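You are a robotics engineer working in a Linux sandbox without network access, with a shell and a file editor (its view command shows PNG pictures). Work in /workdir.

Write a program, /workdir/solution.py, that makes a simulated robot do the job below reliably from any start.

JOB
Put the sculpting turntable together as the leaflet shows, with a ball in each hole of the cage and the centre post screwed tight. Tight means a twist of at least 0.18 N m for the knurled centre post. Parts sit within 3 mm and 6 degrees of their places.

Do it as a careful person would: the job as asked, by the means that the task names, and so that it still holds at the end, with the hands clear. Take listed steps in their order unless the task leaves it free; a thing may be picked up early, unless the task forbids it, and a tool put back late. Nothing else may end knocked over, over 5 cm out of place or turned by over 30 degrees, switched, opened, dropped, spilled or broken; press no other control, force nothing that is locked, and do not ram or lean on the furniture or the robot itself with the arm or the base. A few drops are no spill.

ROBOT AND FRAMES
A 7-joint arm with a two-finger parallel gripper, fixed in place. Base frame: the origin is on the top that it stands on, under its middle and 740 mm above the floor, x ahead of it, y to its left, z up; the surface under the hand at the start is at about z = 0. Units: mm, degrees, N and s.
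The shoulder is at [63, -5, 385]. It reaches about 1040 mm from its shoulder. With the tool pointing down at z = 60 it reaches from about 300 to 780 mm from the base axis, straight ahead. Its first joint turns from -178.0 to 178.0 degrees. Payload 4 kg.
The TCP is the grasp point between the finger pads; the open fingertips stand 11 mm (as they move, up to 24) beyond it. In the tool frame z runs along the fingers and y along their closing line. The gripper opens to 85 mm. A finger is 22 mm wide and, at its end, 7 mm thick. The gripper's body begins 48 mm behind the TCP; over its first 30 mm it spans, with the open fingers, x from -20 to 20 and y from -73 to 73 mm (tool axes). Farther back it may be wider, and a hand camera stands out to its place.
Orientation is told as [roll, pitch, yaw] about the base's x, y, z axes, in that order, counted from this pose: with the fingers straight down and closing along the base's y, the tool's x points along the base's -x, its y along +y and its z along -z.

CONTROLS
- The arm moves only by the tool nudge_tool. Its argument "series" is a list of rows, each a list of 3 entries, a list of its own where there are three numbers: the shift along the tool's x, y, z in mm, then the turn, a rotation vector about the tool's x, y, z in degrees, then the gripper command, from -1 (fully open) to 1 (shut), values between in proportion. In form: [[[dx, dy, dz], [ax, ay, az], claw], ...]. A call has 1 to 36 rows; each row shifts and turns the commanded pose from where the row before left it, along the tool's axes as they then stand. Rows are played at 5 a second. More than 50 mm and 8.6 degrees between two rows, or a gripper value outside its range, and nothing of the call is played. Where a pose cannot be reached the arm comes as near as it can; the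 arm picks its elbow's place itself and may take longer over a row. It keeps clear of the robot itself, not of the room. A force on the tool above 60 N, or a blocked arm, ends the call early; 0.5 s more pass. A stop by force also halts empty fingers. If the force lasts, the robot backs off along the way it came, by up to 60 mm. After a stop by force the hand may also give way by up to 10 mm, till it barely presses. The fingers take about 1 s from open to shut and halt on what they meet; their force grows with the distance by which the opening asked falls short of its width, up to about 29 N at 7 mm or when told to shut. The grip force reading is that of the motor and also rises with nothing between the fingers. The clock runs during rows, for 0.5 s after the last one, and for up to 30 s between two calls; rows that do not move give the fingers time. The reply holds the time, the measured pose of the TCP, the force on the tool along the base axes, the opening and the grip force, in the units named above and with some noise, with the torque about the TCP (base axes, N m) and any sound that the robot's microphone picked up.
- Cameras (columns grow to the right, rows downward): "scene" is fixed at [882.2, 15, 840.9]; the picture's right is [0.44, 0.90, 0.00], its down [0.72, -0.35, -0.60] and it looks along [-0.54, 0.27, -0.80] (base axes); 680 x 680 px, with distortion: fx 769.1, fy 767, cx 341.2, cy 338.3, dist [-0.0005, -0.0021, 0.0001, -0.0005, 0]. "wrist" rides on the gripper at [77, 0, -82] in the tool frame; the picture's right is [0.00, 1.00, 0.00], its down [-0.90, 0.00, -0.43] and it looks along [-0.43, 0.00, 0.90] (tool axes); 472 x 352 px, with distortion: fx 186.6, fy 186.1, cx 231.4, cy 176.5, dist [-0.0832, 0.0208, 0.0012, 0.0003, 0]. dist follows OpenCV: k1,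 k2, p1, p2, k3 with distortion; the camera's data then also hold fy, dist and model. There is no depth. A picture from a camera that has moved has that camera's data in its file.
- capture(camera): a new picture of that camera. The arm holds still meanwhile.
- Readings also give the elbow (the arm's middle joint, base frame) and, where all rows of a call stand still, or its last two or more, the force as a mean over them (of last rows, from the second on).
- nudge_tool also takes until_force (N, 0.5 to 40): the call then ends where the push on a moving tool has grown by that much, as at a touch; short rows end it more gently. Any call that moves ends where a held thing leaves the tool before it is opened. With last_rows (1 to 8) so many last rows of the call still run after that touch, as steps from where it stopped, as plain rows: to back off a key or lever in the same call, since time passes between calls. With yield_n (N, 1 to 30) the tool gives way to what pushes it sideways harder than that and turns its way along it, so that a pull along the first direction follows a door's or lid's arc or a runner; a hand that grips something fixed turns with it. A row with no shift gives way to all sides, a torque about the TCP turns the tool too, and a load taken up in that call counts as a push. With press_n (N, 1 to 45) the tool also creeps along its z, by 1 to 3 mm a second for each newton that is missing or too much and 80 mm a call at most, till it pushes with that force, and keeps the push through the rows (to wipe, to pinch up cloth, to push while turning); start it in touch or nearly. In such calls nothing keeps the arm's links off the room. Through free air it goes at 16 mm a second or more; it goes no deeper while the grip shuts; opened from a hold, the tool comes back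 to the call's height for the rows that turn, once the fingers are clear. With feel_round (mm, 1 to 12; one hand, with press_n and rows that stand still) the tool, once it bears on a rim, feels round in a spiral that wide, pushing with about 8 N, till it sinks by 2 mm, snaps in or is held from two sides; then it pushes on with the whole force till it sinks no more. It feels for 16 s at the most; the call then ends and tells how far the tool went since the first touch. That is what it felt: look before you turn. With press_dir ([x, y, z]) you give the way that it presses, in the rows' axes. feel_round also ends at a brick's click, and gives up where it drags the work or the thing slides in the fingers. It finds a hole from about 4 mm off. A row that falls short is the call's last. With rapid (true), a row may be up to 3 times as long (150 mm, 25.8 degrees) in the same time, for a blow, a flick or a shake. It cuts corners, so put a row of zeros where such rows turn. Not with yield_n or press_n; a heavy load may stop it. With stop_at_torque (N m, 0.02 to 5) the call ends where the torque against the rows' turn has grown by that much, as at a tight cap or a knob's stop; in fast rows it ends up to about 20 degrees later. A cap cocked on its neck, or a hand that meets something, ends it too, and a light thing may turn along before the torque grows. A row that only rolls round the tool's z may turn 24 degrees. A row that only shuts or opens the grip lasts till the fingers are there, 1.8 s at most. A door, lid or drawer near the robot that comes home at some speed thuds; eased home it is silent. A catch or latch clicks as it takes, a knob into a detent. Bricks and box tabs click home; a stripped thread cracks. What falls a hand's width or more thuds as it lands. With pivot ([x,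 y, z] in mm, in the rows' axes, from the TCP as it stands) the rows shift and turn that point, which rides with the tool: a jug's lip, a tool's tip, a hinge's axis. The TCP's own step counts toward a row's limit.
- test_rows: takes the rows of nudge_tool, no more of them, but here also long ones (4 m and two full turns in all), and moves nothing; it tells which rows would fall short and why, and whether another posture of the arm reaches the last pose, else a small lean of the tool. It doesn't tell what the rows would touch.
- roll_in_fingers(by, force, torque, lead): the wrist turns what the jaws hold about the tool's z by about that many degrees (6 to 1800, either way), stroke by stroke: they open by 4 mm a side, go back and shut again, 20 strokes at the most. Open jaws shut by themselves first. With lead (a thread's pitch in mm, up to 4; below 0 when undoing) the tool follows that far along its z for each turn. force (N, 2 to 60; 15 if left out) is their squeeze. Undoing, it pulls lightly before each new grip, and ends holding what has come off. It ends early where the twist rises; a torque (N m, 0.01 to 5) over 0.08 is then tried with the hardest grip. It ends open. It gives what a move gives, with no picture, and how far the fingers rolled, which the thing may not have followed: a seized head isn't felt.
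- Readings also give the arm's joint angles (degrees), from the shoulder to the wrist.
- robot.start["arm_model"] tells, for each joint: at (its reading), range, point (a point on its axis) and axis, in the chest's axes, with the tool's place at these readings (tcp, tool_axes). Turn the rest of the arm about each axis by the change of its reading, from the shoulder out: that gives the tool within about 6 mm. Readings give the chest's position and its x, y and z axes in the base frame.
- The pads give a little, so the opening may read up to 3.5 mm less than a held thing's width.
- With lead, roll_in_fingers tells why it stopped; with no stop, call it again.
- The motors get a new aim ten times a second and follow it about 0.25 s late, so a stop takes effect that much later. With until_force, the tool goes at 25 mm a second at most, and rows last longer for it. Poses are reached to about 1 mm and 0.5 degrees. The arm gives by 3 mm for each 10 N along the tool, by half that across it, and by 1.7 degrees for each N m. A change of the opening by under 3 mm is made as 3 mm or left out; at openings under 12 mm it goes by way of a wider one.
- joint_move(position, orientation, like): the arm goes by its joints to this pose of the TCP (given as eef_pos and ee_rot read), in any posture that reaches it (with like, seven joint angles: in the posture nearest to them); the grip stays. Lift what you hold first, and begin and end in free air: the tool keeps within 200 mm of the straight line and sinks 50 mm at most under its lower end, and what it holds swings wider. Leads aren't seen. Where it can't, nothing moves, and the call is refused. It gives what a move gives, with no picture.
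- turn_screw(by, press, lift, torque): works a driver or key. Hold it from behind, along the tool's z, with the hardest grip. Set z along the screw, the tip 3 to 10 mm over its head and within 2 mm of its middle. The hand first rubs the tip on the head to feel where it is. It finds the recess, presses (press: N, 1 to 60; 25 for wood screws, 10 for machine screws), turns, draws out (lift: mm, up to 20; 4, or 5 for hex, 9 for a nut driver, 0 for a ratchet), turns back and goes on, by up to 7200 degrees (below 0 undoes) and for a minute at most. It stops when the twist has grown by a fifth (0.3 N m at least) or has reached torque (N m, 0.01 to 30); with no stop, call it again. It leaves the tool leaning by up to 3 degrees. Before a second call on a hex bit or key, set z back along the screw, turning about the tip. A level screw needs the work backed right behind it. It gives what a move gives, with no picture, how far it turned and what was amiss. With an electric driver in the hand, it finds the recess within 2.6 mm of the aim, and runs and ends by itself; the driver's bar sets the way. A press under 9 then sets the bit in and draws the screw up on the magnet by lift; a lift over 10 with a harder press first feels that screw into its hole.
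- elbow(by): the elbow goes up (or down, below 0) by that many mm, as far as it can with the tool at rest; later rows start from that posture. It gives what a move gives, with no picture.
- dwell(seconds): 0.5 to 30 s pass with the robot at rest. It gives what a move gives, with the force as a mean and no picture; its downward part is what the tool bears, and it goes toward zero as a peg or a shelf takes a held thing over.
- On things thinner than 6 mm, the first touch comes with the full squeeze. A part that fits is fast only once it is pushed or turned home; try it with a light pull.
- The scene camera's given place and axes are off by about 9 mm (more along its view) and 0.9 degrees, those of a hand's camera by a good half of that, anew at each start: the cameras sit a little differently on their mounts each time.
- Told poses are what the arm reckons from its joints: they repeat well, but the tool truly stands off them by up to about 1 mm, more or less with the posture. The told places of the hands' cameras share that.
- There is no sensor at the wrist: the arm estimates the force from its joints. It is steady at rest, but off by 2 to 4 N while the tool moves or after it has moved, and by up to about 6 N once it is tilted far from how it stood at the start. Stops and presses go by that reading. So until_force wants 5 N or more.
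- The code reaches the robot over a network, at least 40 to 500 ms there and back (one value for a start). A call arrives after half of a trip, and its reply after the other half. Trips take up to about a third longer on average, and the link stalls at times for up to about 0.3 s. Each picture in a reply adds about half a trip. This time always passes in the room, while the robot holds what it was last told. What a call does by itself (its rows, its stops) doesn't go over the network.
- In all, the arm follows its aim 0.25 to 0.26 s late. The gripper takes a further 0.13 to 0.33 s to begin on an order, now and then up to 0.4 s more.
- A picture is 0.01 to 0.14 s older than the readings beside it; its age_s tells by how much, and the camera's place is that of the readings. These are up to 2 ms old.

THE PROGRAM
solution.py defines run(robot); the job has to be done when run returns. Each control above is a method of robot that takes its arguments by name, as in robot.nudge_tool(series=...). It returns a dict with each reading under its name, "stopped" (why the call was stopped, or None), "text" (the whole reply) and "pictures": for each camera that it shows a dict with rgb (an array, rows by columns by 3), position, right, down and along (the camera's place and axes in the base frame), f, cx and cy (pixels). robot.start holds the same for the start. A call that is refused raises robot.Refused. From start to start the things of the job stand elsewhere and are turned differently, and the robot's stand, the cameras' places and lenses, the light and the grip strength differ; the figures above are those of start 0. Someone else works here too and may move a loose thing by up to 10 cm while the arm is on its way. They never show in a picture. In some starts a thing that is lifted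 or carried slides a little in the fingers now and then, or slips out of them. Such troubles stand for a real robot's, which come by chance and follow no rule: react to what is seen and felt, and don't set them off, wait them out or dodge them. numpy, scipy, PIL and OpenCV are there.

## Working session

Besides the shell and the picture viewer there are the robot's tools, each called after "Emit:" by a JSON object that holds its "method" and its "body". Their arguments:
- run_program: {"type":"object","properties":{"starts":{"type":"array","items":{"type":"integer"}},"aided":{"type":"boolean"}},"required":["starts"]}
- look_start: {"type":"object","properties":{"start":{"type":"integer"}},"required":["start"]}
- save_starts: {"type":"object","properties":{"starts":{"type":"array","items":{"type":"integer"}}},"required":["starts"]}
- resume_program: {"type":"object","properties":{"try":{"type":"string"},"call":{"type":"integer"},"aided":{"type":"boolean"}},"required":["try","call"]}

Start 0 reads:
clock: 0.0
eef_pos: [370.9, 272.8, 357.7]
ee_rot: [0.0, 0.0, -0.1]
contact_force: [0.0, 0.0, 0.0]
torque: [0.0, 0.0, 0.0]
opening: 85.2
finger_force: 0.1
joint angles: [31.9, 17.6, -12.2, 95.1, 4.0, 67.7, 134.8]
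elbow: [170.1, 62.1, 786.1]
chest position: [-0.0, 0.0, 384.9]
chest axes: [[1.0, -0.0004, 0.0], [0.0004, 1.0, 0.0], [0.0, 0.0, 1.0]]
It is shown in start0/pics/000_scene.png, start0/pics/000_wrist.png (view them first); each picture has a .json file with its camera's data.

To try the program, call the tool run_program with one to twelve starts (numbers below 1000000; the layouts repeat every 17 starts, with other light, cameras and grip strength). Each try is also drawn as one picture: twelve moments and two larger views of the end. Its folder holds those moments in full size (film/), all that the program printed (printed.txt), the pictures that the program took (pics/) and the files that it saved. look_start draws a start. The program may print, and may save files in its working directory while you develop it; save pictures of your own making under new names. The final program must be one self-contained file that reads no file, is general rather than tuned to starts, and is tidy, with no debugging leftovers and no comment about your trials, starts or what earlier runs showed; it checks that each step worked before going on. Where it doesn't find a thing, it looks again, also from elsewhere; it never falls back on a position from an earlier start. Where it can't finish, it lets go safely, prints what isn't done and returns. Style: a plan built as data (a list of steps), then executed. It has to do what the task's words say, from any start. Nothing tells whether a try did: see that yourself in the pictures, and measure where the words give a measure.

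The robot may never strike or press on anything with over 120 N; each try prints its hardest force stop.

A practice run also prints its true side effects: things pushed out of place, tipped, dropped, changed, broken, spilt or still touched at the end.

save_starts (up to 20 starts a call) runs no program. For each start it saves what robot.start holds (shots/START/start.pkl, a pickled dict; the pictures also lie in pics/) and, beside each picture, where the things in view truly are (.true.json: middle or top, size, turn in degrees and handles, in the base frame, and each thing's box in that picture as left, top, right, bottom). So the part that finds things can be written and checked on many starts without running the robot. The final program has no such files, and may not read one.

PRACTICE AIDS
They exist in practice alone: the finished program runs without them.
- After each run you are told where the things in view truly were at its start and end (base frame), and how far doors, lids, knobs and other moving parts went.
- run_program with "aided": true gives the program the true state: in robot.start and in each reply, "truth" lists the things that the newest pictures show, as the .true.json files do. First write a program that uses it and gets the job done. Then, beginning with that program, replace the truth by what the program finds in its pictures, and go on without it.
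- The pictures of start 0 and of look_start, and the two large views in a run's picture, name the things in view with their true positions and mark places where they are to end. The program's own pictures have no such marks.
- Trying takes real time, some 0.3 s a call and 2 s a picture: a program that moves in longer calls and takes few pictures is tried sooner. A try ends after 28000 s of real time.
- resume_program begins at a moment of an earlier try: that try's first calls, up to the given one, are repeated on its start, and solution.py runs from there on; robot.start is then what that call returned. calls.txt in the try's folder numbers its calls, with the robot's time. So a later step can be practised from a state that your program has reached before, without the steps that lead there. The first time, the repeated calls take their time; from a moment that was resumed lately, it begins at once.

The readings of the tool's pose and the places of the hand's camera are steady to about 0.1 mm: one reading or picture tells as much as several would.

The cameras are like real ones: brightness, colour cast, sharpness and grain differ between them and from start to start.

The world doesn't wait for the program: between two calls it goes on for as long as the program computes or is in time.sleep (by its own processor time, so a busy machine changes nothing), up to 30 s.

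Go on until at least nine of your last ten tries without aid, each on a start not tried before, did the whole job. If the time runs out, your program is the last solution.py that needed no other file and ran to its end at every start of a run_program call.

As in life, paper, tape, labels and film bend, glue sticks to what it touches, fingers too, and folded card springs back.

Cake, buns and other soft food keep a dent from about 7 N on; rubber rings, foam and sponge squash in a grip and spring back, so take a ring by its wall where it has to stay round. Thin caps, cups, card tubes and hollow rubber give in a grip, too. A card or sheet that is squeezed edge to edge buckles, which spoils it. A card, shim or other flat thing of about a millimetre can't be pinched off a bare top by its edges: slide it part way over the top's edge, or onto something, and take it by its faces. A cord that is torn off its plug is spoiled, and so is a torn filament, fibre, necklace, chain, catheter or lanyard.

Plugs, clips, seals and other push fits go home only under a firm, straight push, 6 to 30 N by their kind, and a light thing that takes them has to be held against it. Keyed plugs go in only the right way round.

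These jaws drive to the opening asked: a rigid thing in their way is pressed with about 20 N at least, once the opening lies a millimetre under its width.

```bash
cd /workdir; ls -laR . | head -50; cat start0/pics/*.json; nproc; python3 -c "import cv2, scipy, numpy; print(cv2.__version__, scipy.__version__, numpy.__version__)"
```

```text
.:
total 16
drwxr-xr-x  4 agent agent 4096 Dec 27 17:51 .
drwxr-xr-x 22 root  root  4096 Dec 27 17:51 ..
drwxr-xr-x  2 agent agent 4096 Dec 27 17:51 pics
drwxr-xr-x  3 agent agent 4096 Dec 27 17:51 start0

./pics:
total 8
drwxr-xr-x 2 agent agent 4096 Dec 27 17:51 .
drwxr-xr-x 4 agent agent 4096 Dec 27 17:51 ..

./start0:
total 12
drwxr-xr-x 3 agent agent 4096 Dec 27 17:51 .
drwxr-xr-x 4 agent agent 4096 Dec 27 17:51 ..
drwxr-xr-x 2 agent agent 4096 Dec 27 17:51 pics

./start0/pics:
total 940
drwxr-xr-x 2 agent agent   4096 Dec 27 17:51 .
drwxr-xr-x 3 agent agent   4096 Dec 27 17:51 ..
-rw-r--r-- 1 agent agent    270 Jan  1  1970 000_scene.json
-rw-r--r-- 1 agent agent 661181 Jan  1  1970 000_scene.png
-rw-r--r-- 1 agent agent    269 Jan  1  1970 000_wrist.json
-rw-r--r-- 1 agent agent 281559 Jan  1  1970 000_wrist.png
{"position": [882.2, 15.0, 840.9], "right": [0.4401, 0.898, 0.0], "down": [0.7156, -0.3507, -0.604], "along": [-0.5424, 0.2658, -0.797], "f": 769.1, "cx": 341.2, "cy": 338.3, "fy": 767.0, "dist": [-0.0005, -0.0021, 0.0001, -0.0005, 0], "model": "radial", "age_s": 0.082}{"position": [293.3, 272.2, 439.6], "right": [0.002, 1.0, 0.0016], "down": [0.9023, -0.0025, 0.4313], "along": [0.4313, 0.0007, -0.9023], "f": 186.6, "cx": 231.4, "cy": 176.5, "fy": 186.1, "dist": [-0.0832, 0.0208, 0.0012, 0.0003, 0], "model": "radial", "age_s": 0.092}2
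4.12.0 1.16.1 2.3.5
```

View /workdir/start0/pics/000_scene.png

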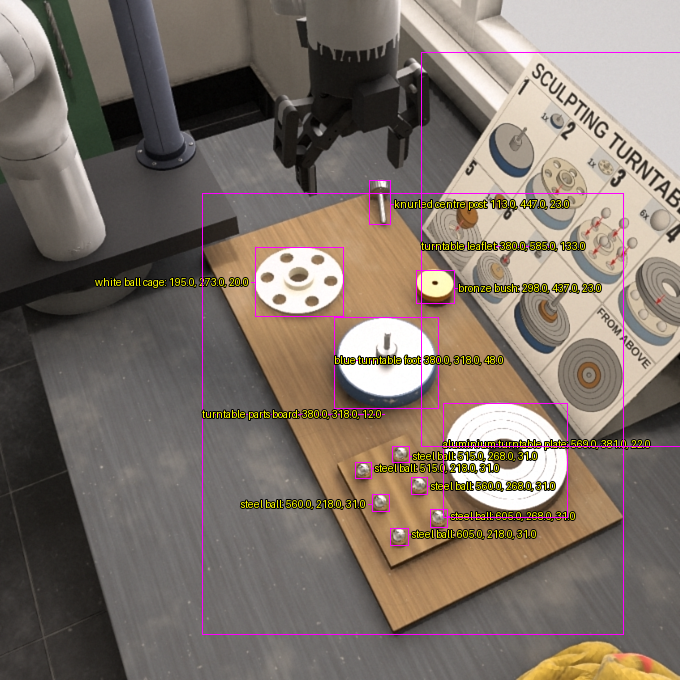

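View /workdir/start0/pics/000_wrist.png

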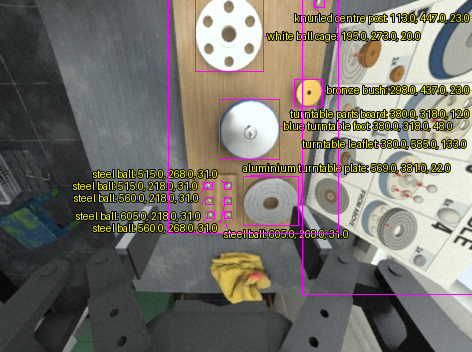

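Emit:
{"method": "save_starts", "body": {"starts": [0,1,2,3,4,5,6,7,8,9,10,11,12,13,14,15,16]}}

```text
shots/0: start.pkl, pics/000_scene.true.json, pics/000_wrist.true.json
shots/1: start.pkl, pics/000_scene.true.json, pics/000_wrist.true.json
shots/2: start.pkl, pics/000_scene.true.json, pics/000_wrist.true.json
shots/3: start.pkl, pics/000_scene.true.json, pics/000_wrist.true.json
shots/4: start.pkl, pics/000_scene.true.json, pics/000_wrist.true.json
shots/5: start.pkl, pics/000_scene.true.json, pics/000_wrist.true.json
shots/6: start.pkl, pics/000_scene.true.json, pics/000_wrist.true.json
shots/7: start.pkl, pics/000_scene.true.json, pics/000_wrist.true.json
shots/8: start.pkl, pics/000_scene.true.json, pics/000_wrist.true.json
shots/9: start.pkl, pics/000_scene.true.json, pics/000_wrist.true.json
shots/10: start.pkl, pics/000_scene.true.json, pics/000_wrist.true.json
shots/11: start.pkl, pics/000_scene.true.json, pics/000_wrist.true.json
shots/12: start.pkl, pics/000_scene.true.json, pics/000_wrist.true.json
shots/13: start.pkl, pics/000_scene.true.json, pics/000_wrist.true.json
shots/14: start.pkl, pics/000_scene.true.json, pics/000_wrist.true.json
shots/15: start.pkl, pics/000_scene.true.json, pics/000_wrist.true.json
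shots/16: start.pkl, pics/000_scene.true.json, pics/000_wrist.true.json
```

```bash
cd /workdir; ls -la shots/0 shots/0/pics; cat shots/0/pics/000_scene.true.json; echo; python3 -c "
import pickle
s=pickle.load(open('shots/0/start.pkl','rb'))
for k,v in s.items():
    if k=='pictures':
        for c,p in v.items(): print(c,{kk:(vv if kk!='rgb' else vv.shape) for kk,vv in p.items()})
    else: print(k,v)
"
```

```text
shots/0:
total 1860
drwxr-xr-x  3 agent agent    4096 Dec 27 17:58 .
drwxr-xr-x 19 agent agent    4096 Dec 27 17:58 ..
drwxr-xr-x  2 agent agent    4096 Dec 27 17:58 pics
-rw-r--r--  1 agent agent 1888516 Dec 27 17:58 start.pkl

shots/0/pics:
total 944
drwxr-xr-x 2 agent agent   4096 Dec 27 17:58 .
drwxr-xr-x 3 agent agent   4096 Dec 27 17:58 ..
-rw-r--r-- 1 agent agent    270 Jan  1  1970 000_scene.json
-rw-r--r-- 1 agent agent 664560 Jan  1  1970 000_scene.png
-rw-r--r-- 1 agent agent   2232 Jan  1  1970 000_scene.true.json
-rw-r--r-- 1 agent agent    269 Jan  1  1970 000_wrist.json
-rw-r--r-- 1 agent agent 273372 Jan  1  1970 000_wrist.png
-rw-r--r-- 1 agent agent   2224 Jan  1  1970 000_wrist.true.json
{"time_s": 0.0, "things": [{"name": "white ball cage", "centre": [195.0, 273.0, 20.0], "size": [124.0, 126.0, 16.0], "yaw": 0.0, "tilt": 0, "foot_top_z": [12.0, 28.0], "box": [255, 247, 343, 316]}, {"name": "steel ball", "centre": [515.0, 218.0, 31.0], "size": [19.0, 19.0, 19.0], "yaw": 0.0, "tilt": 0, "foot_top_z": [21.0, 40.0], "box": [355, 462, 371, 478]}, {"name": "steel ball", "centre": [560.0, 218.0, 31.0], "size": [19.0, 19.0, 19.0], "yaw": 0.0, "tilt": 0, "foot_top_z": [21.0, 40.0], "box": [372, 494, 389, 511]}, {"name": "steel ball", "centre": [605.0, 218.0, 31.0], "size": [19.0, 19.0, 19.0], "yaw": 0.0, "tilt": 0, "foot_top_z": [21.0, 40.0], "box":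 [390, 528, 408, 545]}, {"name": "steel ball", "centre": [515.0, 268.0, 31.0], "size": [19.0, 19.0, 19.0], "yaw": 0.0, "tilt": 0, "foot_top_z": [21.0, 40.0], "box": [392, 446, 409, 462]}, {"name": "steel ball", "centre": [560.0, 268.0, 31.0], "size": [19.0, 19.0, 19.0], "yaw": 0.0, "tilt": 0, "foot_top_z": [21.0, 40.0], "box": [411, 477, 427, 494]}, {"name": "steel ball", "centre": [605.0, 268.0, 31.0], "size": [19.0, 19.0, 19.0], "yaw": 0.0, "tilt": 0, "foot_top_z": [21.0, 40.0], "box": [430, 509, 447, 527]}, {"name": "aluminium turntable plate", "centre": [569.0, 381.0, 22.0], "size": [144.0, 144.0, 20.0], "yaw": -15.0, "tilt": 0, "foot_top_z": [12.0, 32.0], "box": [443, 403, 567, 517]}, {"name": "bronze bush", "centre": [298.0, 437.0, 23.0], "size": [52.0, 52.0, 22.0], "yaw": -4.0, "tilt": 0, "foot_top_z": [12.0, 35.0], "box": [416, 270, 454, 303]}, {"name": "knurled centre post", "centre": [113.0, 447.0, 23.0], "size": [32.0, 32.0, 70.0], "yaw": -20.0, "tilt": 102, "foot_top_z": [0.0, 46.0], "box": [369, 180, 390, 224]}, {"name": "blue turntable foot", "centre": [380.0, 318.0, 48.0], "size": [136.0, 136.0, 72.0], "yaw": 0.0, "tilt": 0, "foot_top_z": [12.0, 84.0], "box": [334, 317, 438, 408]}, {"name": "turntable parts board", "centre": [380.0, 318.0, 12.0], "size": [620.0, 300.0, 24.0], "yaw": 0.0, "tilt": 0, "foot_top_z": [0.0, 24.0], "box": [202, 193, 623, 634]}, {"name": "turntable leaflet", "centre": [380.0, 585.0, 133.0], "size": [420.0, 193.0, 265.0], "yaw": 0.0, "tilt": 0, "foot_top_z": [0.0, 265.0], "box": [421, 52, 685, 446]}]}
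stopped None
text clock: 0.0
eef_pos: [370.9, 272.8, 357.7]
ee_rot: [0.0, 0.0, -0.1]
contact_force: [0.0, 0.0, 0.0]
torque: [0.0, 0.0, 0.0]
opening: 85.2
finger_force: 0.1
joint angles: [31.9, 17.6, -12.2, 95.1, 4.0, 67.7, 134.8]
elbow: [170.1, 62.1, 786.1]
chest position: [-0.0, 0.0, 384.9]
chest axes: [[1.0, -0.0004, 0.0], [0.0004, 1.0, 0.0], [0.0, 0.0, 1.0]]
clock 0.0
eef_pos [370.9, 272.8, 357.7]
ee_rot [0.0, 0.0, -0.1]
contact_force [0.0, 0.0, 0.0]
torque [0.0, 0.0, 0.0]
opening 85.2
finger_force 0.1
joint angles [31.9, 17.6, -12.2, 95.1, 4.0, 67.7, 134.8]
elbow [170.1, 62.1, 786.1]
chest position [-0.0, 0.0, 384.9]
chest axes [[1.0, -0.0004, 0.0], [0.0004, 1.0, 0.0], [0.0, 0.0, 1.0]]
scene {'position': array([882.2,  15. , 840.9]), 'right': array([0.4401, 0.898 , 0.    ]), 'down': array([ 0.7156, -0.3507, -0.604 ]), 'along': array([-0.5424,  0.2658, -0.797 ]), 'f': 769.1, 'cx': 341.2, 'cy': 338.3, 'fy': 767.0, 'dist': array([-0.0005, -0.0021,  0.0001, -0.0005,  0.    ]), 'model': 'radial', 'age_s': 0.082, 'rgb': (680, 680, 3)}
wrist {'position': array([293.3, 272.2, 439.6]), 'right': array([0.002 , 1.    , 0.0016]), 'down': array([ 0.9023, -0.0025,  0.4313]), 'along': array([ 4.313e-01,  7.000e-04, -9.023e-01]), 'f': 186.6, 'cx': 231.4, 'cy': 176.5, 'fy': 186.1, 'dist': array([-0.0832,  0.0208,  0.0012,  0.0003,  0.    ]), 'model': 'radial', 'age_s': 0.092, 'rgb': (352, 472, 3)}
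arm_model {'at': [31.92, 17.64, -12.24, 95.08, 4.0, 67.69, 134.81], 'range': [[-175.0, 175.0], [-126.0, 126.0], [-175.0, 175.0], [2.0, 145.0], [-175.0, 175.0], [-117.0, 117.0], [-175.0, 175.0]], 'point': [[60.0, 0.0, -128.3], [62.8, -4.6, 0.0], [120.3, 23.7, 200.5], [170.1, 62.1, 401.4], [301.8, 203.3, 322.7], [370.8, 272.8, 282.5], [370.8, 273.0, 115.1]], 'axis': [[0.0, 0.0, 1.0], [-0.5287, 0.8488, 0.0], [-0.2573, -0.1602, -0.953], [-0.6881, 0.7227, 0.0643], [-0.653, -0.6555, 0.3795], [-0.7085, 0.7057, -0.0002], [-0.0003, 0.0, 1.0]], 'slides': [False, False, False, False, False, False, False], 'tcp': [370.8, 273.0, -27.0], 'tool_axes': [[-1.0, 0.0013, -0.0003], [0.0013, 1.0, 0.0], [0.0003, 0.0, -1.0]]}
```

```bash
cd /workdir; python3 -c "
import pickle,json,numpy as np
from PIL import Image
for i in range(17):
    s=pickle.load(open(f'shots/{i}/start.pkl','rb'))
    print('==',i,s['eef_pos'],s['ee_rot'],s['joint angles'], s['pictures']['scene']['position'])
    t=json.load(open(f'shots/{i}/pics/000_scene.true.json'))
    for x in t['things']:
        print('   ',x['name'],x['centre'],x['size'],x['yaw'],x['tilt'],x['foot_top_z'])
ims=[Image.open(f'shots/{i}/pics/000_scene.png') for i in range(17)]
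for k in range(0,17,6):
    M=Image.new('RGB',(680*3,680*2))
    for j,im in enumerate(ims[k:k+6]): M.paste(im,((j%3)*680,(j//3)*680))
    M.save(f'pics/m_scene{k}.png')
ims=[Image.open(f'shots/{i}/pics/000_wrist.png') for i in range(17)]
M=Image.new('RGB',(472*4,352*5))
for j,im in enumerate(ims): M.paste(im,((j%4)*472,(j//4)*352))
M.save(f'pics/m_wrist.png')
"
```

```text
== 0 [370.9, 272.8, 357.7] [0.0, 0.0, -0.1] [31.9, 17.6, -12.2, 95.1, 4.0, 67.7, 134.8] [882.2  15.  840.9]
    white ball cage [195.0, 273.0, 20.0] [124.0, 126.0, 16.0] 0.0 0 [12.0, 28.0]
    steel ball [515.0, 218.0, 31.0] [19.0, 19.0, 19.0] 0.0 0 [21.0, 40.0]
    steel ball [560.0, 218.0, 31.0] [19.0, 19.0, 19.0] 0.0 0 [21.0, 40.0]
    steel ball [605.0, 218.0, 31.0] [19.0, 19.0, 19.0] 0.0 0 [21.0, 40.0]
    steel ball [515.0, 268.0, 31.0] [19.0, 19.0, 19.0] 0.0 0 [21.0, 40.0]
    steel ball [560.0, 268.0, 31.0] [19.0, 19.0, 19.0] 0.0 0 [21.0, 40.0]
    steel ball [605.0, 268.0, 31.0] [19.0, 19.0, 19.0] 0.0 0 [21.0, 40.0]
    aluminium turntable plate [569.0, 381.0, 22.0] [144.0, 144.0, 20.0] -15.0 0 [12.0, 32.0]
    bronze bush [298.0, 437.0, 23.0] [52.0, 52.0, 22.0] -4.0 0 [12.0, 35.0]
    knurled centre post [113.0, 447.0, 23.0] [32.0, 32.0, 70.0] -20.0 102 [0.0, 46.0]
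    blue turntable foot [380.0, 318.0, 48.0] [136.0, 136.0, 72.0] 0.0 0 [12.0, 84.0]
    turntable parts board [380.0, 318.0, 12.0] [620.0, 300.0, 24.0] 0.0 0 [0.0, 24.0]
    turntable leaflet [380.0, 585.0, 133.0] [420.0, 193.0, 265.0] 0.0 0 [0.0, 265.0]
== 1 [539.8, 61.4, 361.0] [-0.1, 0.0, 0.1] [-22.8, 35.3, -52.8, 80.0, 28.1, 78.4, 149.6] [ 918.5 -263.3  711.3]
    white ball cage [245.0, 223.0, 20.0] [124.0, 126.0, 16.0] 0.0 0 [12.0, 28.0]
    steel ball [565.0, 168.0, 31.0] [19.0, 19.0, 19.0] 0.0 0 [21.0, 40.0]
    steel ball [610.0, 168.0, 31.0] [19.0, 19.0, 19.0] 0.0 0 [21.0, 40.0]
    steel ball [655.0, 168.0, 31.0] [19.0, 19.0, 19.0] 0.0 0 [21.0, 40.0]
    steel ball [565.0, 218.0, 31.0] [19.0, 19.0, 19.0] 0.0 0 [21.0, 40.0]
    steel ball [610.0, 218.0, 31.0] [19.0, 19.0, 19.0] 0.0 0 [21.0, 40.0]
    steel ball [655.0, 218.0, 31.0] [19.0, 19.0, 19.0] 0.0 0 [21.0, 40.0]
    aluminium turntable plate [635.0, 333.0, 22.0] [144.0, 144.0, 20.0] 0.0 0 [12.0, 32.0]
    bronze bush [290.0, 353.0, 23.0] [52.0, 52.0, 22.0] 0.0 0 [12.0, 35.0]
    knurled centre post [172.0, 314.0, 23.0] [32.0, 32.0, 70.0] -146.0 102 [0.0, 46.0]
    blue turntable foot [430.0, 268.0, 48.0] [136.0, 136.0, 72.0] 0.0 0 [12.0, 84.0]
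    turntable parts board [430.0, 268.0, 12.0] [620.0, 300.0, 24.0] 0.0 0 [0.0, 24.0]
== 2 [490.0, -88.8, 312.2] [0.1, 0.0, 0.0] [23.2, 29.0, 52.5, 97.1, -24.8, 66.4, -143.9] [521.1 -54.5 999.3]
    white ball cage [245.0, 223.0, 20.0] [124.0, 126.0, 16.0] 0.0 0 [12.0, 28.0]
    steel ball [565.0, 168.0, 31.0] [19.0, 19.0, 19.0] 0.0 0 [21.0, 40.0]
    steel ball [610.0, 168.0, 31.0] [19.0, 19.0, 19.0] 0.0 0 [21.0, 40.0]
    steel ball [655.0, 168.0, 31.0] [19.0, 19.0, 19.0] 0.0 0 [21.0, 40.0]
    steel ball [565.0, 218.0, 31.0] [19.0, 19.0, 19.0] 0.0 0 [21.0, 40.0]
    steel ball [610.0, 218.0, 31.0] [19.0, 19.0, 19.0] 0.0 0 [21.0, 40.0]
    steel ball [655.0, 218.0, 31.0] [19.0, 19.0, 19.0] 0.0 0 [21.0, 40.0]
    aluminium turntable plate [635.0, 333.0, 22.0] [144.0, 144.0, 20.0] 0.0 0 [12.0, 32.0]
    bronze bush [270.0, 378.0, 23.0] [52.0, 52.0, 22.0] 72.0 0 [12.0, 35.0]
    knurled centre post [173.0, 371.0, 23.0] [32.0, 32.0, 70.0] 119.0 102 [0.0, 46.0]
== 3 [504.2, -203.7, 285.1] [0.0, -0.1, -0.1] [-5.0, 32.4, 31.2, 89.4, -18.2, 63.2, -139.5] [ 578.1 -212.2 1010.2]
    white ball cage [245.0, 173.0, 20.0] [124.0, 126.0, 16.0] 0.0 0 [12.0, 28.0]
    steel ball [565.0, 118.0, 31.0] [19.0, 19.0, 19.0] 0.0 0 [21.0, 40.0]
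    steel ball [610.0, 118.0, 31.0] [19.0, 19.0, 19.0] 0.0 0 [21.0, 40.0]
    steel ball [655.0, 118.0, 31.0] [19.0, 19.0, 19.0] 0.0 0 [21.0, 40.0]
    steel ball [565.0, 168.0, 31.0] [19.0, 19.0, 19.0] 0.0 0 [21.0, 40.0]
    steel ball [610.0, 168.0, 31.0] [19.0, 19.0, 19.0] 0.0 0 [21.0, 40.0]
    steel ball [655.0, 168.0, 31.0] [19.0, 19.0, 19.0] 0.0 0 [21.0, 40.0]
    aluminium turntable plate [616.0, 284.0, 22.0] [144.0, 144.0, 20.0] 163.0 0 [12.0, 32.0]
    bronze bush [396.0, 341.0, 23.0] [52.0, 52.0, 22.0] 104.0 0 [12.0, 35.0]
    knurled centre post [129.0, 311.0, 17.0] [32.0, 32.0, 70.0] 156.0 88 [0.0, 35.0]
== 4 [238.7, 393.4, 345.1] [0.0, -0.1, 0.0] [60.5, 20.3, -6.9, 93.4, 2.7, 66.5, 111.9] [1077.5 -263.   358.7]
    white ball cage [245.0, 273.0, 20.0] [124.0, 126.0, 16.0] 0.0 0 [12.0, 28.0]
    steel ball [565.0, 218.0, 31.0] [19.0, 19.0, 19.0] 0.0 0 [21.0, 40.0]
    steel ball [610.0, 218.0, 31.0] [19.0, 19.0, 19.0] 0.0 0 [21.0, 40.0]
    steel ball [655.0, 218.0, 31.0] [19.0, 19.0, 19.0] 0.0 0 [21.0, 40.0]
    steel ball [565.0, 268.0, 31.0] [19.0, 19.0, 19.0] 0.0 0 [21.0, 40.0]
    steel ball [610.0, 268.0, 31.0] [19.0, 19.0, 19.0] 0.0 0 [21.0, 40.0]
    steel ball [655.0, 268.0, 31.0] [19.0, 19.0, 19.0] 0.0 0 [21.0, 40.0]
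    aluminium turntable plate [635.0, 383.0, 22.0] [144.0, 144.0, 20.0] 0.0 0 [12.0, 32.0]
    bronze bush [219.0, 435.0, 23.0] [52.0, 52.0, 22.0] 122.0 0 [12.0, 35.0]
    knurled centre post [141.0, 453.0, 21.0] [32.0, 32.0, 70.0] 92.0 106 [-4.0, 46.0]
    turntable leaflet [430.0, 585.0, 133.0] [420.0, 193.0, 265.0] 0.0 0 [0.0, 265.0]
    blue turntable foot [430.0, 318.0, 48.0] [136.0, 136.0, 72.0] 0.0 0 [12.0, 84.0]
    turntable parts board [430.0, 318.0, 12.0] [620.0, 300.0, 24.0] 0.0 0 [0.0, 24.0]
== 5 [365.5, 342.4, 301.5] [0.0, 0.0, -0.1] [43.1, 26.3, -7.3, 92.9, 3.7, 61.1, 128.5] [484.1 -60.6 995.5]
    white ball cage [195.0, 273.0, 20.0] [124.0, 126.0, 16.0] 0.0 0 [12.0, 28.0]
    steel ball [515.0, 218.0, 31.0] [19.0, 19.0, 19.0] 0.0 0 [21.0, 40.0]
    steel ball [560.0, 218.0, 31.0] [19.0, 19.0, 19.0] 0.0 0 [21.0, 40.0]
    steel ball [605.0, 218.0, 31.0] [19.0, 19.0, 19.0] 0.0 0 [21.0, 40.0]
    steel ball [515.0, 268.0, 31.0] [19.0, 19.0, 19.0] 0.0 0 [21.0, 40.0]
    steel ball [560.0, 268.0, 31.0] [19.0, 19.0, 19.0] 0.0 0 [21.0, 40.0]
    steel ball [605.0, 268.0, 31.0] [19.0, 19.0, 19.0] 0.0 0 [21.0, 40.0]
    aluminium turntable plate [585.0, 383.0, 22.0] [144.0, 144.0, 20.0] 0.0 0 [12.0, 32.0]
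    bronze bush [185.0, 423.0, 23.0] [52.0, 52.0, 22.0] 9.0 0 [12.0, 35.0]
    knurled centre post [61.0, 450.0, 17.0] [32.0, 32.0, 70.0] 139.0 113 [-16.0, 50.0]
    blue turntable foot [380.0, 318.0, 48.0] [136.0, 136.0, 72.0] 0.0 0 [12.0, 84.0]
    turntable parts board [380.0, 318.0, 12.0] [620.0, 300.0, 24.0] 0.0 0 [0.0, 24.0]
    turntable leaflet [380.0, 585.0, 133.0] [420.0, 193.0, 265.0] 0.0 0 [0.0, 265.0]
== 6 [362.3, 255.9, 313.4] [0.0, 0.0, -0.1] [27.9, 18.6, -15.9, 103.2, 5.9, 59.0, 133.8] [1162.6  -72.6  474.6]
    white ball cage [248.0, 173.0, 20.0] [124.0, 126.0, 16.0] 171.0 0 [12.0, 28.0]
    steel ball [565.0, 168.0, 31.0] [19.0, 19.0, 19.0] 0.0 0 [21.0, 40.0]
    steel ball [610.0, 168.0, 31.0] [19.0, 19.0, 19.0] 0.0 0 [21.0, 40.0]
    steel ball [655.0, 168.0, 31.0] [19.0, 19.0, 19.0] 0.0 0 [21.0, 40.0]
    steel ball [565.0, 218.0, 31.0] [19.0, 19.0, 19.0] 0.0 0 [21.0, 40.0]
    steel ball [610.0, 218.0, 31.0] [19.0, 19.0, 19.0] 0.0 0 [21.0, 40.0]
    steel ball [655.0, 218.0, 31.0] [19.0, 19.0, 19.0] 0.0 0 [21.0, 40.0]
    aluminium turntable plate [635.0, 333.0, 22.0] [144.0, 144.0, 20.0] 0.0 0 [12.0, 32.0]
    bronze bush [304.0, 300.0, 23.0] [52.0, 52.0, 22.0] -138.0 0 [12.0, 35.0]
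    knurled centre post [86.0, 340.0, 11.0] [32.0, 32.0, 70.0] 176.0 100 [-16.0, 37.0]
    blue turntable foot [430.0, 268.0, 48.0] [136.0, 136.0, 72.0] 0.0 0 [12.0, 84.0]
    turntable parts board [430.0, 268.0, 12.0] [620.0, 300.0, 24.0] 0.0 0 [0.0, 24.0]
    turntable leaflet [430.0, 535.0, 133.0] [420.0, 193.0, 265.0] 0.0 0 [0.0, 265.0]
== 7 [392.4, -375.8, 312.9] [0.0, 0.0, 0.0] [-46.4, 30.4, 3.7, 83.1, -2.0, 66.6, -129.6] [   34.8 -1130.6   641.6]
    white ball cage [129.0, -242.0, 20.0] [124.0, 126.0, 16.0] -98.0 0 [12.0, 28.0]
    steel ball [168.0, -565.0, 31.0] [19.0, 19.0, 19.0] -90.0 0 [21.0, 40.0]
    steel ball [168.0, -610.0, 31.0] [19.0, 19.0, 19.0] -90.0 0 [21.0, 40.0]
    steel ball [168.0, -655.0, 31.0] [19.0, 19.0, 19.0] -90.0 0 [21.0, 40.0]
    steel ball [218.0, -565.0, 31.0] [19.0, 19.0, 19.0] -90.0 0 [21.0, 40.0]
    steel ball [218.0, -610.0, 31.0] [19.0, 19.0, 19.0] -90.0 0 [21.0, 40.0]
    steel ball [218.0, -655.0, 31.0] [19.0, 19.0, 19.0] -90.0 0 [21.0, 40.0]
    aluminium turntable plate [333.0, -635.0, 22.0] [144.0, 144.0, 20.0] -90.0 0 [12.0, 32.0]
    bronze bush [375.0, -266.0, 23.0] [52.0, 52.0, 22.0] -139.0 0 [12.0, 35.0]
    knurled centre post [377.0, -125.0, 17.0] [32.0, 32.0, 70.0] 82.0 88 [0.0, 34.0]
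    turntable leaflet [535.0, -430.0, 133.0] [420.0, 193.0, 265.0] -90.0 0 [0.0, 265.0]
    blue turntable foot [268.0, -430.0, 48.0] [136.0, 136.0, 72.0] -90.0 0 [12.0, 84.0]
    turntable parts board [268.0, -430.0, 12.0] [620.0, 300.0, 24.0] -90.0 0 [0.0, 24.0]
== 8 [292.6, 391.3, 298.7] [0.0, 0.0, -0.1] [53.0, 26.2, -9.0, 93.8, 4.5, 60.4, 116.7] [ 401.1   13.5 1028.8]
    white ball cage [195.0, 223.0, 20.0] [124.0, 126.0, 16.0] 0.0 0 [12.0, 28.0]
    steel ball [515.0, 168.0, 31.0] [19.0, 19.0, 19.0] 0.0 0 [21.0, 40.0]
    steel ball [560.0, 168.0, 31.0] [19.0, 19.0, 19.0] 0.0 0 [21.0, 40.0]
    steel ball [605.0, 168.0, 31.0] [19.0, 19.0, 19.0] 0.0 0 [21.0, 40.0]
    steel ball [515.0, 218.0, 31.0] [19.0, 19.0, 19.0] 0.0 0 [21.0, 40.0]
    steel ball [560.0, 218.0, 31.0] [19.0, 19.0, 19.0] 0.0 0 [21.0, 40.0]
    steel ball [605.0, 218.0, 31.0] [19.0, 19.0, 19.0] 0.0 0 [21.0, 40.0]
    aluminium turntable plate [585.0, 333.0, 22.0] [144.0, 144.0, 20.0] 0.0 0 [12.0, 32.0]
    bronze bush [368.0, 384.0, 23.0] [52.0, 52.0, 22.0] -154.0 0 [12.0, 35.0]
    knurled centre post [97.0, 345.0, 23.0] [32.0, 32.0, 70.0] 45.0 102 [0.0, 46.0]
    turntable leaflet [381.0, 535.0, 133.0] [420.0, 193.0, 265.0] 0.0 0 [0.0, 265.0]
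    blue turntable foot [380.0, 268.0, 48.0] [136.0, 136.0, 72.0] 0.0 0 [12.0, 84.0]
    turntable parts board [380.0, 268.0, 12.0] [620.0, 300.0, 24.0] 0.0 0 [0.0, 24.0]
== 9 [520.6, 82.6, 300.3] [0.0, 0.0, 0.0] [-23.4, 39.1, -56.9, 90.0, 34.2, 69.8, 140.2] [726.   20.1 959.3]
    white ball cage [245.0, 223.0, 20.0] [124.0, 126.0, 16.0] 0.0 0 [12.0, 28.0]
    steel ball [565.0, 168.0, 31.0] [19.0, 19.0, 19.0] 0.0 0 [21.0, 40.0]
    steel ball [610.0, 168.0, 31.0] [19.0, 19.0, 19.0] 0.0 0 [21.0, 40.0]
    steel ball [655.0, 168.0, 31.0] [19.0, 19.0, 19.0] 0.0 0 [21.0, 40.0]
    steel ball [565.0, 218.0, 31.0] [19.0, 19.0, 19.0] 0.0 0 [21.0, 40.0]
    steel ball [610.0, 218.0, 31.0] [19.0, 19.0, 19.0] 0.0 0 [21.0, 40.0]
    steel ball [655.0, 218.0, 31.0] [19.0, 19.0, 19.0] 0.0 0 [21.0, 40.0]
    aluminium turntable plate [635.0, 333.0, 22.0] [144.0, 144.0, 20.0] 0.0 0 [12.0, 32.0]
    bronze bush [301.0, 350.0, 23.0] [52.0, 52.0, 22.0] 67.0 0 [12.0, 35.0]
    knurled centre post [176.0, 369.0, 23.0] [32.0, 32.0, 70.0] 95.0 102 [0.0, 46.0]
    blue turntable foot [430.0, 268.0, 48.0] [136.0, 136.0, 72.0] 0.0 0 [12.0, 84.0]
    turntable parts board [430.0, 268.0, 12.0] [620.0, 300.0, 24.0] 0.0 0 [0.0, 24.0]
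== 10 [549.2, 139.6, 281.9] [0.0, -0.1, -0.1] [-13.3, 44.3, -53.9, 83.2, 36.6, 71.0, 135.2] [ 917.7 -329.6  649. ]
    white ball cage [245.0, 223.0, 20.0] [124.0, 126.0, 16.0] 0.0 0 [12.0, 28.0]
    steel ball [565.0, 168.0, 31.0] [19.0, 19.0, 19.0] 0.0 0 [21.0, 40.0]
    steel ball [610.0, 168.0, 31.0] [19.0, 19.0, 19.0] 0.0 0 [21.0, 40.0]
    steel ball [655.0, 168.0, 31.0] [19.0, 19.0, 19.0] 0.0 0 [21.0, 40.0]
    steel ball [565.0, 218.0, 31.0] [19.0, 19.0, 19.0] 0.0 0 [21.0, 40.0]
    steel ball [610.0, 218.0, 31.0] [19.0, 19.0, 19.0] 0.0 0 [21.0, 40.0]
    steel ball [655.0, 218.0, 31.0] [19.0, 19.0, 19.0] 0.0 0 [21.0, 40.0]
    aluminium turntable plate [635.0, 333.0, 22.0] [144.0, 144.0, 20.0] 0.0 0 [12.0, 32.0]
    bronze bush [496.0, 387.0, 23.0] [52.0, 52.0, 22.0] -146.0 0 [12.0, 35.0]
    knurled centre post [133.0, 365.0, 23.0] [32.0, 32.0, 70.0] -86.0 102 [0.0, 46.0]
    blue turntable foot [430.0, 268.0, 48.0] [136.0, 136.0, 72.0] 0.0 0 [12.0, 84.0]
    turntable parts board [430.0, 268.0, 12.0] [620.0, 300.0, 24.0] 0.0 0 [0.0, 24.0]
== 11 [532.7, 108.9, 279.1] [0.0, -0.1, -0.1] [-15.9, 39.7, -49.1, 88.6, 31.8, 66.4, 140.3] [200.5  -9.  996.5]
    white ball cage [245.0, 273.0, 20.0] [124.0, 126.0, 16.0] 0.0 0 [12.0, 28.0]
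    steel ball [565.0, 218.0, 31.0] [19.0, 19.0, 19.0] 0.0 0 [21.0, 40.0]
    steel ball [610.0, 218.0, 31.0] [19.0, 19.0, 19.0] 0.0 0 [21.0, 40.0]
    steel ball [655.0, 218.0, 31.0] [19.0, 19.0, 19.0] 0.0 0 [21.0, 40.0]
    steel ball [565.0, 268.0, 31.0] [19.0, 19.0, 19.0] 0.0 0 [21.0, 40.0]
    steel ball [610.0, 268.0, 31.0] [19.0, 19.0, 19.0] 0.0 0 [21.0, 40.0]
    steel ball [655.0, 268.0, 31.0] [19.0, 19.0, 19.0] 0.0 0 [21.0, 40.0]
    aluminium turntable plate [635.0, 383.0, 22.0] [144.0, 144.0, 20.0] 0.0 0 [12.0, 32.0]
    bronze bush [234.0, 423.0, 23.0] [52.0, 52.0, 22.0] 67.0 0 [12.0, 35.0]
    knurled centre post [100.0, 400.0, 11.0] [32.0, 32.0, 70.0] 178.0 100 [-16.0, 37.0]
    blue turntable foot [430.0, 318.0, 48.0] [136.0, 136.0, 72.0] 0.0 0 [12.0, 84.0]
    turntable parts board [430.0, 318.0, 12.0] [620.0, 300.0, 24.0] 0.0 0 [0.0, 24.0]
== 12 [350.2, 415.9, 264.6] [0.0, 0.0, 0.0] [49.3, 34.6, -9.2, 86.1, 6.1, 59.8, 120.0] [899.7 -99.4 762.7]
    white ball cage [195.0, 273.0, 20.0] [124.0, 126.0, 16.0] 0.0 0 [12.0, 28.0]
    steel ball [515.0, 218.0, 31.0] [19.0, 19.0, 19.0] 0.0 0 [21.0, 40.0]
    steel ball [560.0, 218.0, 31.0] [19.0, 19.0, 19.0] 0.0 0 [21.0, 40.0]
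    steel ball [605.0, 218.0, 31.0] [19.0, 19.0, 19.0] 0.0 0 [21.0, 40.0]
    steel ball [515.0, 268.0, 31.0] [19.0, 19.0, 19.0] 0.0 0 [21.0, 40.0]
    steel ball [560.0, 268.0, 31.0] [19.0, 19.0, 19.0] 0.0 0 [21.0, 40.0]
    steel ball [605.0, 268.0, 31.0] [19.0, 19.0, 19.0] 0.0 0 [21.0, 40.0]
    aluminium turntable plate [585.0, 383.0, 22.0] [144.0, 144.0, 20.0] 0.0 0 [12.0, 32.0]
    bronze bush [261.0, 408.0, 23.0] [52.0, 52.0, 22.0] -80.0 0 [12.0, 35.0]
    knurled centre post [68.0, 439.0, 17.0] [32.0, 32.0, 70.0] -157.0 113 [-16.0, 50.0]
    turntable leaflet [441.0, 583.0, 133.0] [420.0, 193.0, 265.0] 1.0 0 [0.0, 265.0]
    blue turntable foot [380.0, 318.0, 48.0] [136.0, 136.0, 72.0] 0.0 0 [12.0, 84.0]
    turntable parts board [380.0, 318.0, 12.0] [620.0, 300.0, 24.0] 0.0 0 [0.0, 24.0]
== 13 [543.6, -9.5, 331.0] [0.0, -0.2, -0.1] [40.7, 48.1, 83.2, 86.8, -47.9, 87.0, -137.7] [ 945.8 -303.8  624.3]
    white ball cage [245.0, 223.0, 20.0] [124.0, 126.0, 16.0] 0.0 0 [12.0, 28.0]
    steel ball [565.0, 168.0, 31.0] [19.0, 19.0, 19.0] 0.0 0 [21.0, 40.0]
    steel ball [610.0, 168.0, 31.0] [19.0, 19.0, 19.0] 0.0 0 [21.0, 40.0]
    steel ball [655.0, 168.0, 31.0] [19.0, 19.0, 19.0] 0.0 0 [21.0, 40.0]
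    steel ball [565.0, 218.0, 31.0] [19.0, 19.0, 19.0] 0.0 0 [21.0, 40.0]
    steel ball [610.0, 218.0, 31.0] [19.0, 19.0, 19.0] 0.0 0 [21.0, 40.0]
    steel ball [655.0, 218.0, 31.0] [19.0, 19.0, 19.0] 0.0 0 [21.0, 40.0]
    aluminium turntable plate [635.0, 333.0, 22.0] [144.0, 144.0, 20.0] 0.0 0 [12.0, 32.0]
    bronze bush [449.0, 387.0, 23.0] [52.0, 52.0, 22.0] -146.0 0 [12.0, 35.0]
    knurled centre post [189.0, 410.0, 20.0] [32.0, 32.0, 70.0] 86.0 109 [-6.0, 47.0]
    blue turntable foot [430.0, 268.0, 48.0] [136.0, 136.0, 72.0] 0.0 0 [12.0, 84.0]
    turntable parts board [430.0, 268.0, 12.0] [620.0, 300.0, 24.0] 0.0 0 [0.0, 24.0]
== 14 [251.2, 425.4, 322.3] [0.0, 0.0, -0.1] [62.2, 25.8, -5.2, 89.3, 2.5, 65.1, 112.0] [ 432.4   19.8 1013.2]
    white ball cage [245.0, 223.0, 20.0] [124.0, 126.0, 16.0] 0.0 0 [12.0, 28.0]
    steel ball [565.0, 168.0, 31.0] [19.0, 19.0, 19.0] 0.0 0 [21.0, 40.0]
    steel ball [610.0, 168.0, 31.0] [19.0, 19.0, 19.0] 0.0 0 [21.0, 40.0]
    steel ball [655.0, 168.0, 31.0] [19.0, 19.0, 19.0] 0.0 0 [21.0, 40.0]
    steel ball [565.0, 218.0, 31.0] [19.0, 19.0, 19.0] 0.0 0 [21.0, 40.0]
    steel ball [610.0, 218.0, 31.0] [19.0, 19.0, 19.0] 0.0 0 [21.0, 40.0]
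    steel ball [655.0, 218.0, 31.0] [19.0, 19.0, 19.0] 0.0 0 [21.0, 40.0]
    aluminium turntable plate [635.0, 333.0, 22.0] [144.0, 144.0, 20.0] 0.0 0 [12.0, 32.0]
    bronze bush [312.0, 345.0, 23.0] [52.0, 52.0, 22.0] 178.0 0 [12.0, 35.0]
    knurled centre post [200.0, 392.0, 23.0] [32.0, 32.0, 70.0] -13.0 102 [0.0, 46.0]
    turntable leaflet [430.0, 535.0, 133.0] [420.0, 193.0, 265.0] 0.0 0 [0.0, 265.0]
    blue turntable foot [430.0, 268.0, 48.0] [136.0, 136.0, 72.0] 0.0 0 [12.0, 84.0]
    turntable parts board [430.0, 268.0, 12.0] [620.0, 300.0, 24.0] 0.0 0 [0.0, 24.0]
== 15 [433.2, 196.9, 292.4] [0.0, 0.0, 0.0] [5.3, 25.9, -31.7, 100.1, 15.6, 58.5, 137.4] [902.6 -29.4 794.7]
    white ball cage [195.0, 273.0, 20.0] [124.0, 126.0, 16.0] 0.0 0 [12.0, 28.0]
    steel ball [515.0, 218.0, 31.0] [19.0, 19.0, 19.0] 0.0 0 [21.0, 40.0]
    steel ball [560.0, 218.0, 31.0] [19.0, 19.0, 19.0] 0.0 0 [21.0, 40.0]
    steel ball [605.0, 218.0, 31.0] [19.0, 19.0, 19.0] 0.0 0 [21.0, 40.0]
    steel ball [515.0, 268.0, 31.0] [19.0, 19.0, 19.0] 0.0 0 [21.0, 40.0]
    steel ball [560.0, 268.0, 31.0] [19.0, 19.0, 19.0] 0.0 0 [21.0, 40.0]
    steel ball [605.0, 268.0, 31.0] [19.0, 19.0, 19.0] 0.0 0 [21.0, 40.0]
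    aluminium turntable plate [585.0, 383.0, 22.0] [144.0, 144.0, 20.0] 0.0 0 [12.0, 32.0]
    bronze bush [224.0, 431.0, 23.0] [52.0, 52.0, 22.0] 38.0 0 [12.0, 35.0]
    blue turntable foot [380.0, 318.0, 48.0] [136.0, 136.0, 72.0] 0.0 0 [12.0, 84.0]
    turntable parts board [380.0, 318.0, 12.0] [620.0, 300.0, 24.0] 0.0 0 [0.0, 24.0]
    turntable leaflet [380.0, 585.0, 133.0] [420.0, 193.0, 265.0] 0.0 0 [0.0, 265.0]
== 16 [312.1, 331.2, 263.9] [0.0, 0.0, 0.0] [46.9, 24.3, -7.8, 104.5, 4.1, 51.5, 123.5] [882.1  51.1 794.8]
    white ball cage [195.0, 273.0, 20.0] [124.0, 126.0, 16.0] 0.0 0 [12.0, 28.0]
    steel ball [515.0, 218.0, 31.0] [19.0, 19.0, 19.0] 0.0 0 [21.0, 40.0]
    steel ball [560.0, 218.0, 31.0] [19.0, 19.0, 19.0] 0.0 0 [21.0, 40.0]
    steel ball [605.0, 218.0, 31.0] [19.0, 19.0, 19.0] 0.0 0 [21.0, 40.0]
    steel ball [515.0, 268.0, 31.0] [19.0, 19.0, 19.0] 0.0 0 [21.0, 40.0]
    steel ball [560.0, 268.0, 31.0] [19.0, 19.0, 19.0] 0.0 0 [21.0, 40.0]
    steel ball [605.0, 268.0, 31.0] [19.0, 19.0, 19.0] 0.0 0 [21.0, 40.0]
    aluminium turntable plate [536.0, 376.0, 22.0] [144.0, 144.0, 20.0] -2.0 0 [12.0, 32.0]
    bronze bush [180.0, 427.0, 23.0] [52.0, 52.0, 22.0] -179.0 0 [12.0, 35.0]
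    knurled centre post [81.0, 423.0, 18.0] [32.0, 32.0, 70.0] -154.0 87 [0.0, 35.0]
    blue turntable foot [380.0, 318.0, 48.0] [136.0, 136.0, 72.0] 0.0 0 [12.0, 84.0]
    turntable parts board [380.0, 318.0, 12.0] [620.0, 300.0, 24.0] 0.0 0 [0.0, 24.0]
    turntable leaflet [380.0, 585.0, 133.0] [420.0, 193.0, 265.0] 0.0 0 [0.0, 265.0]
```

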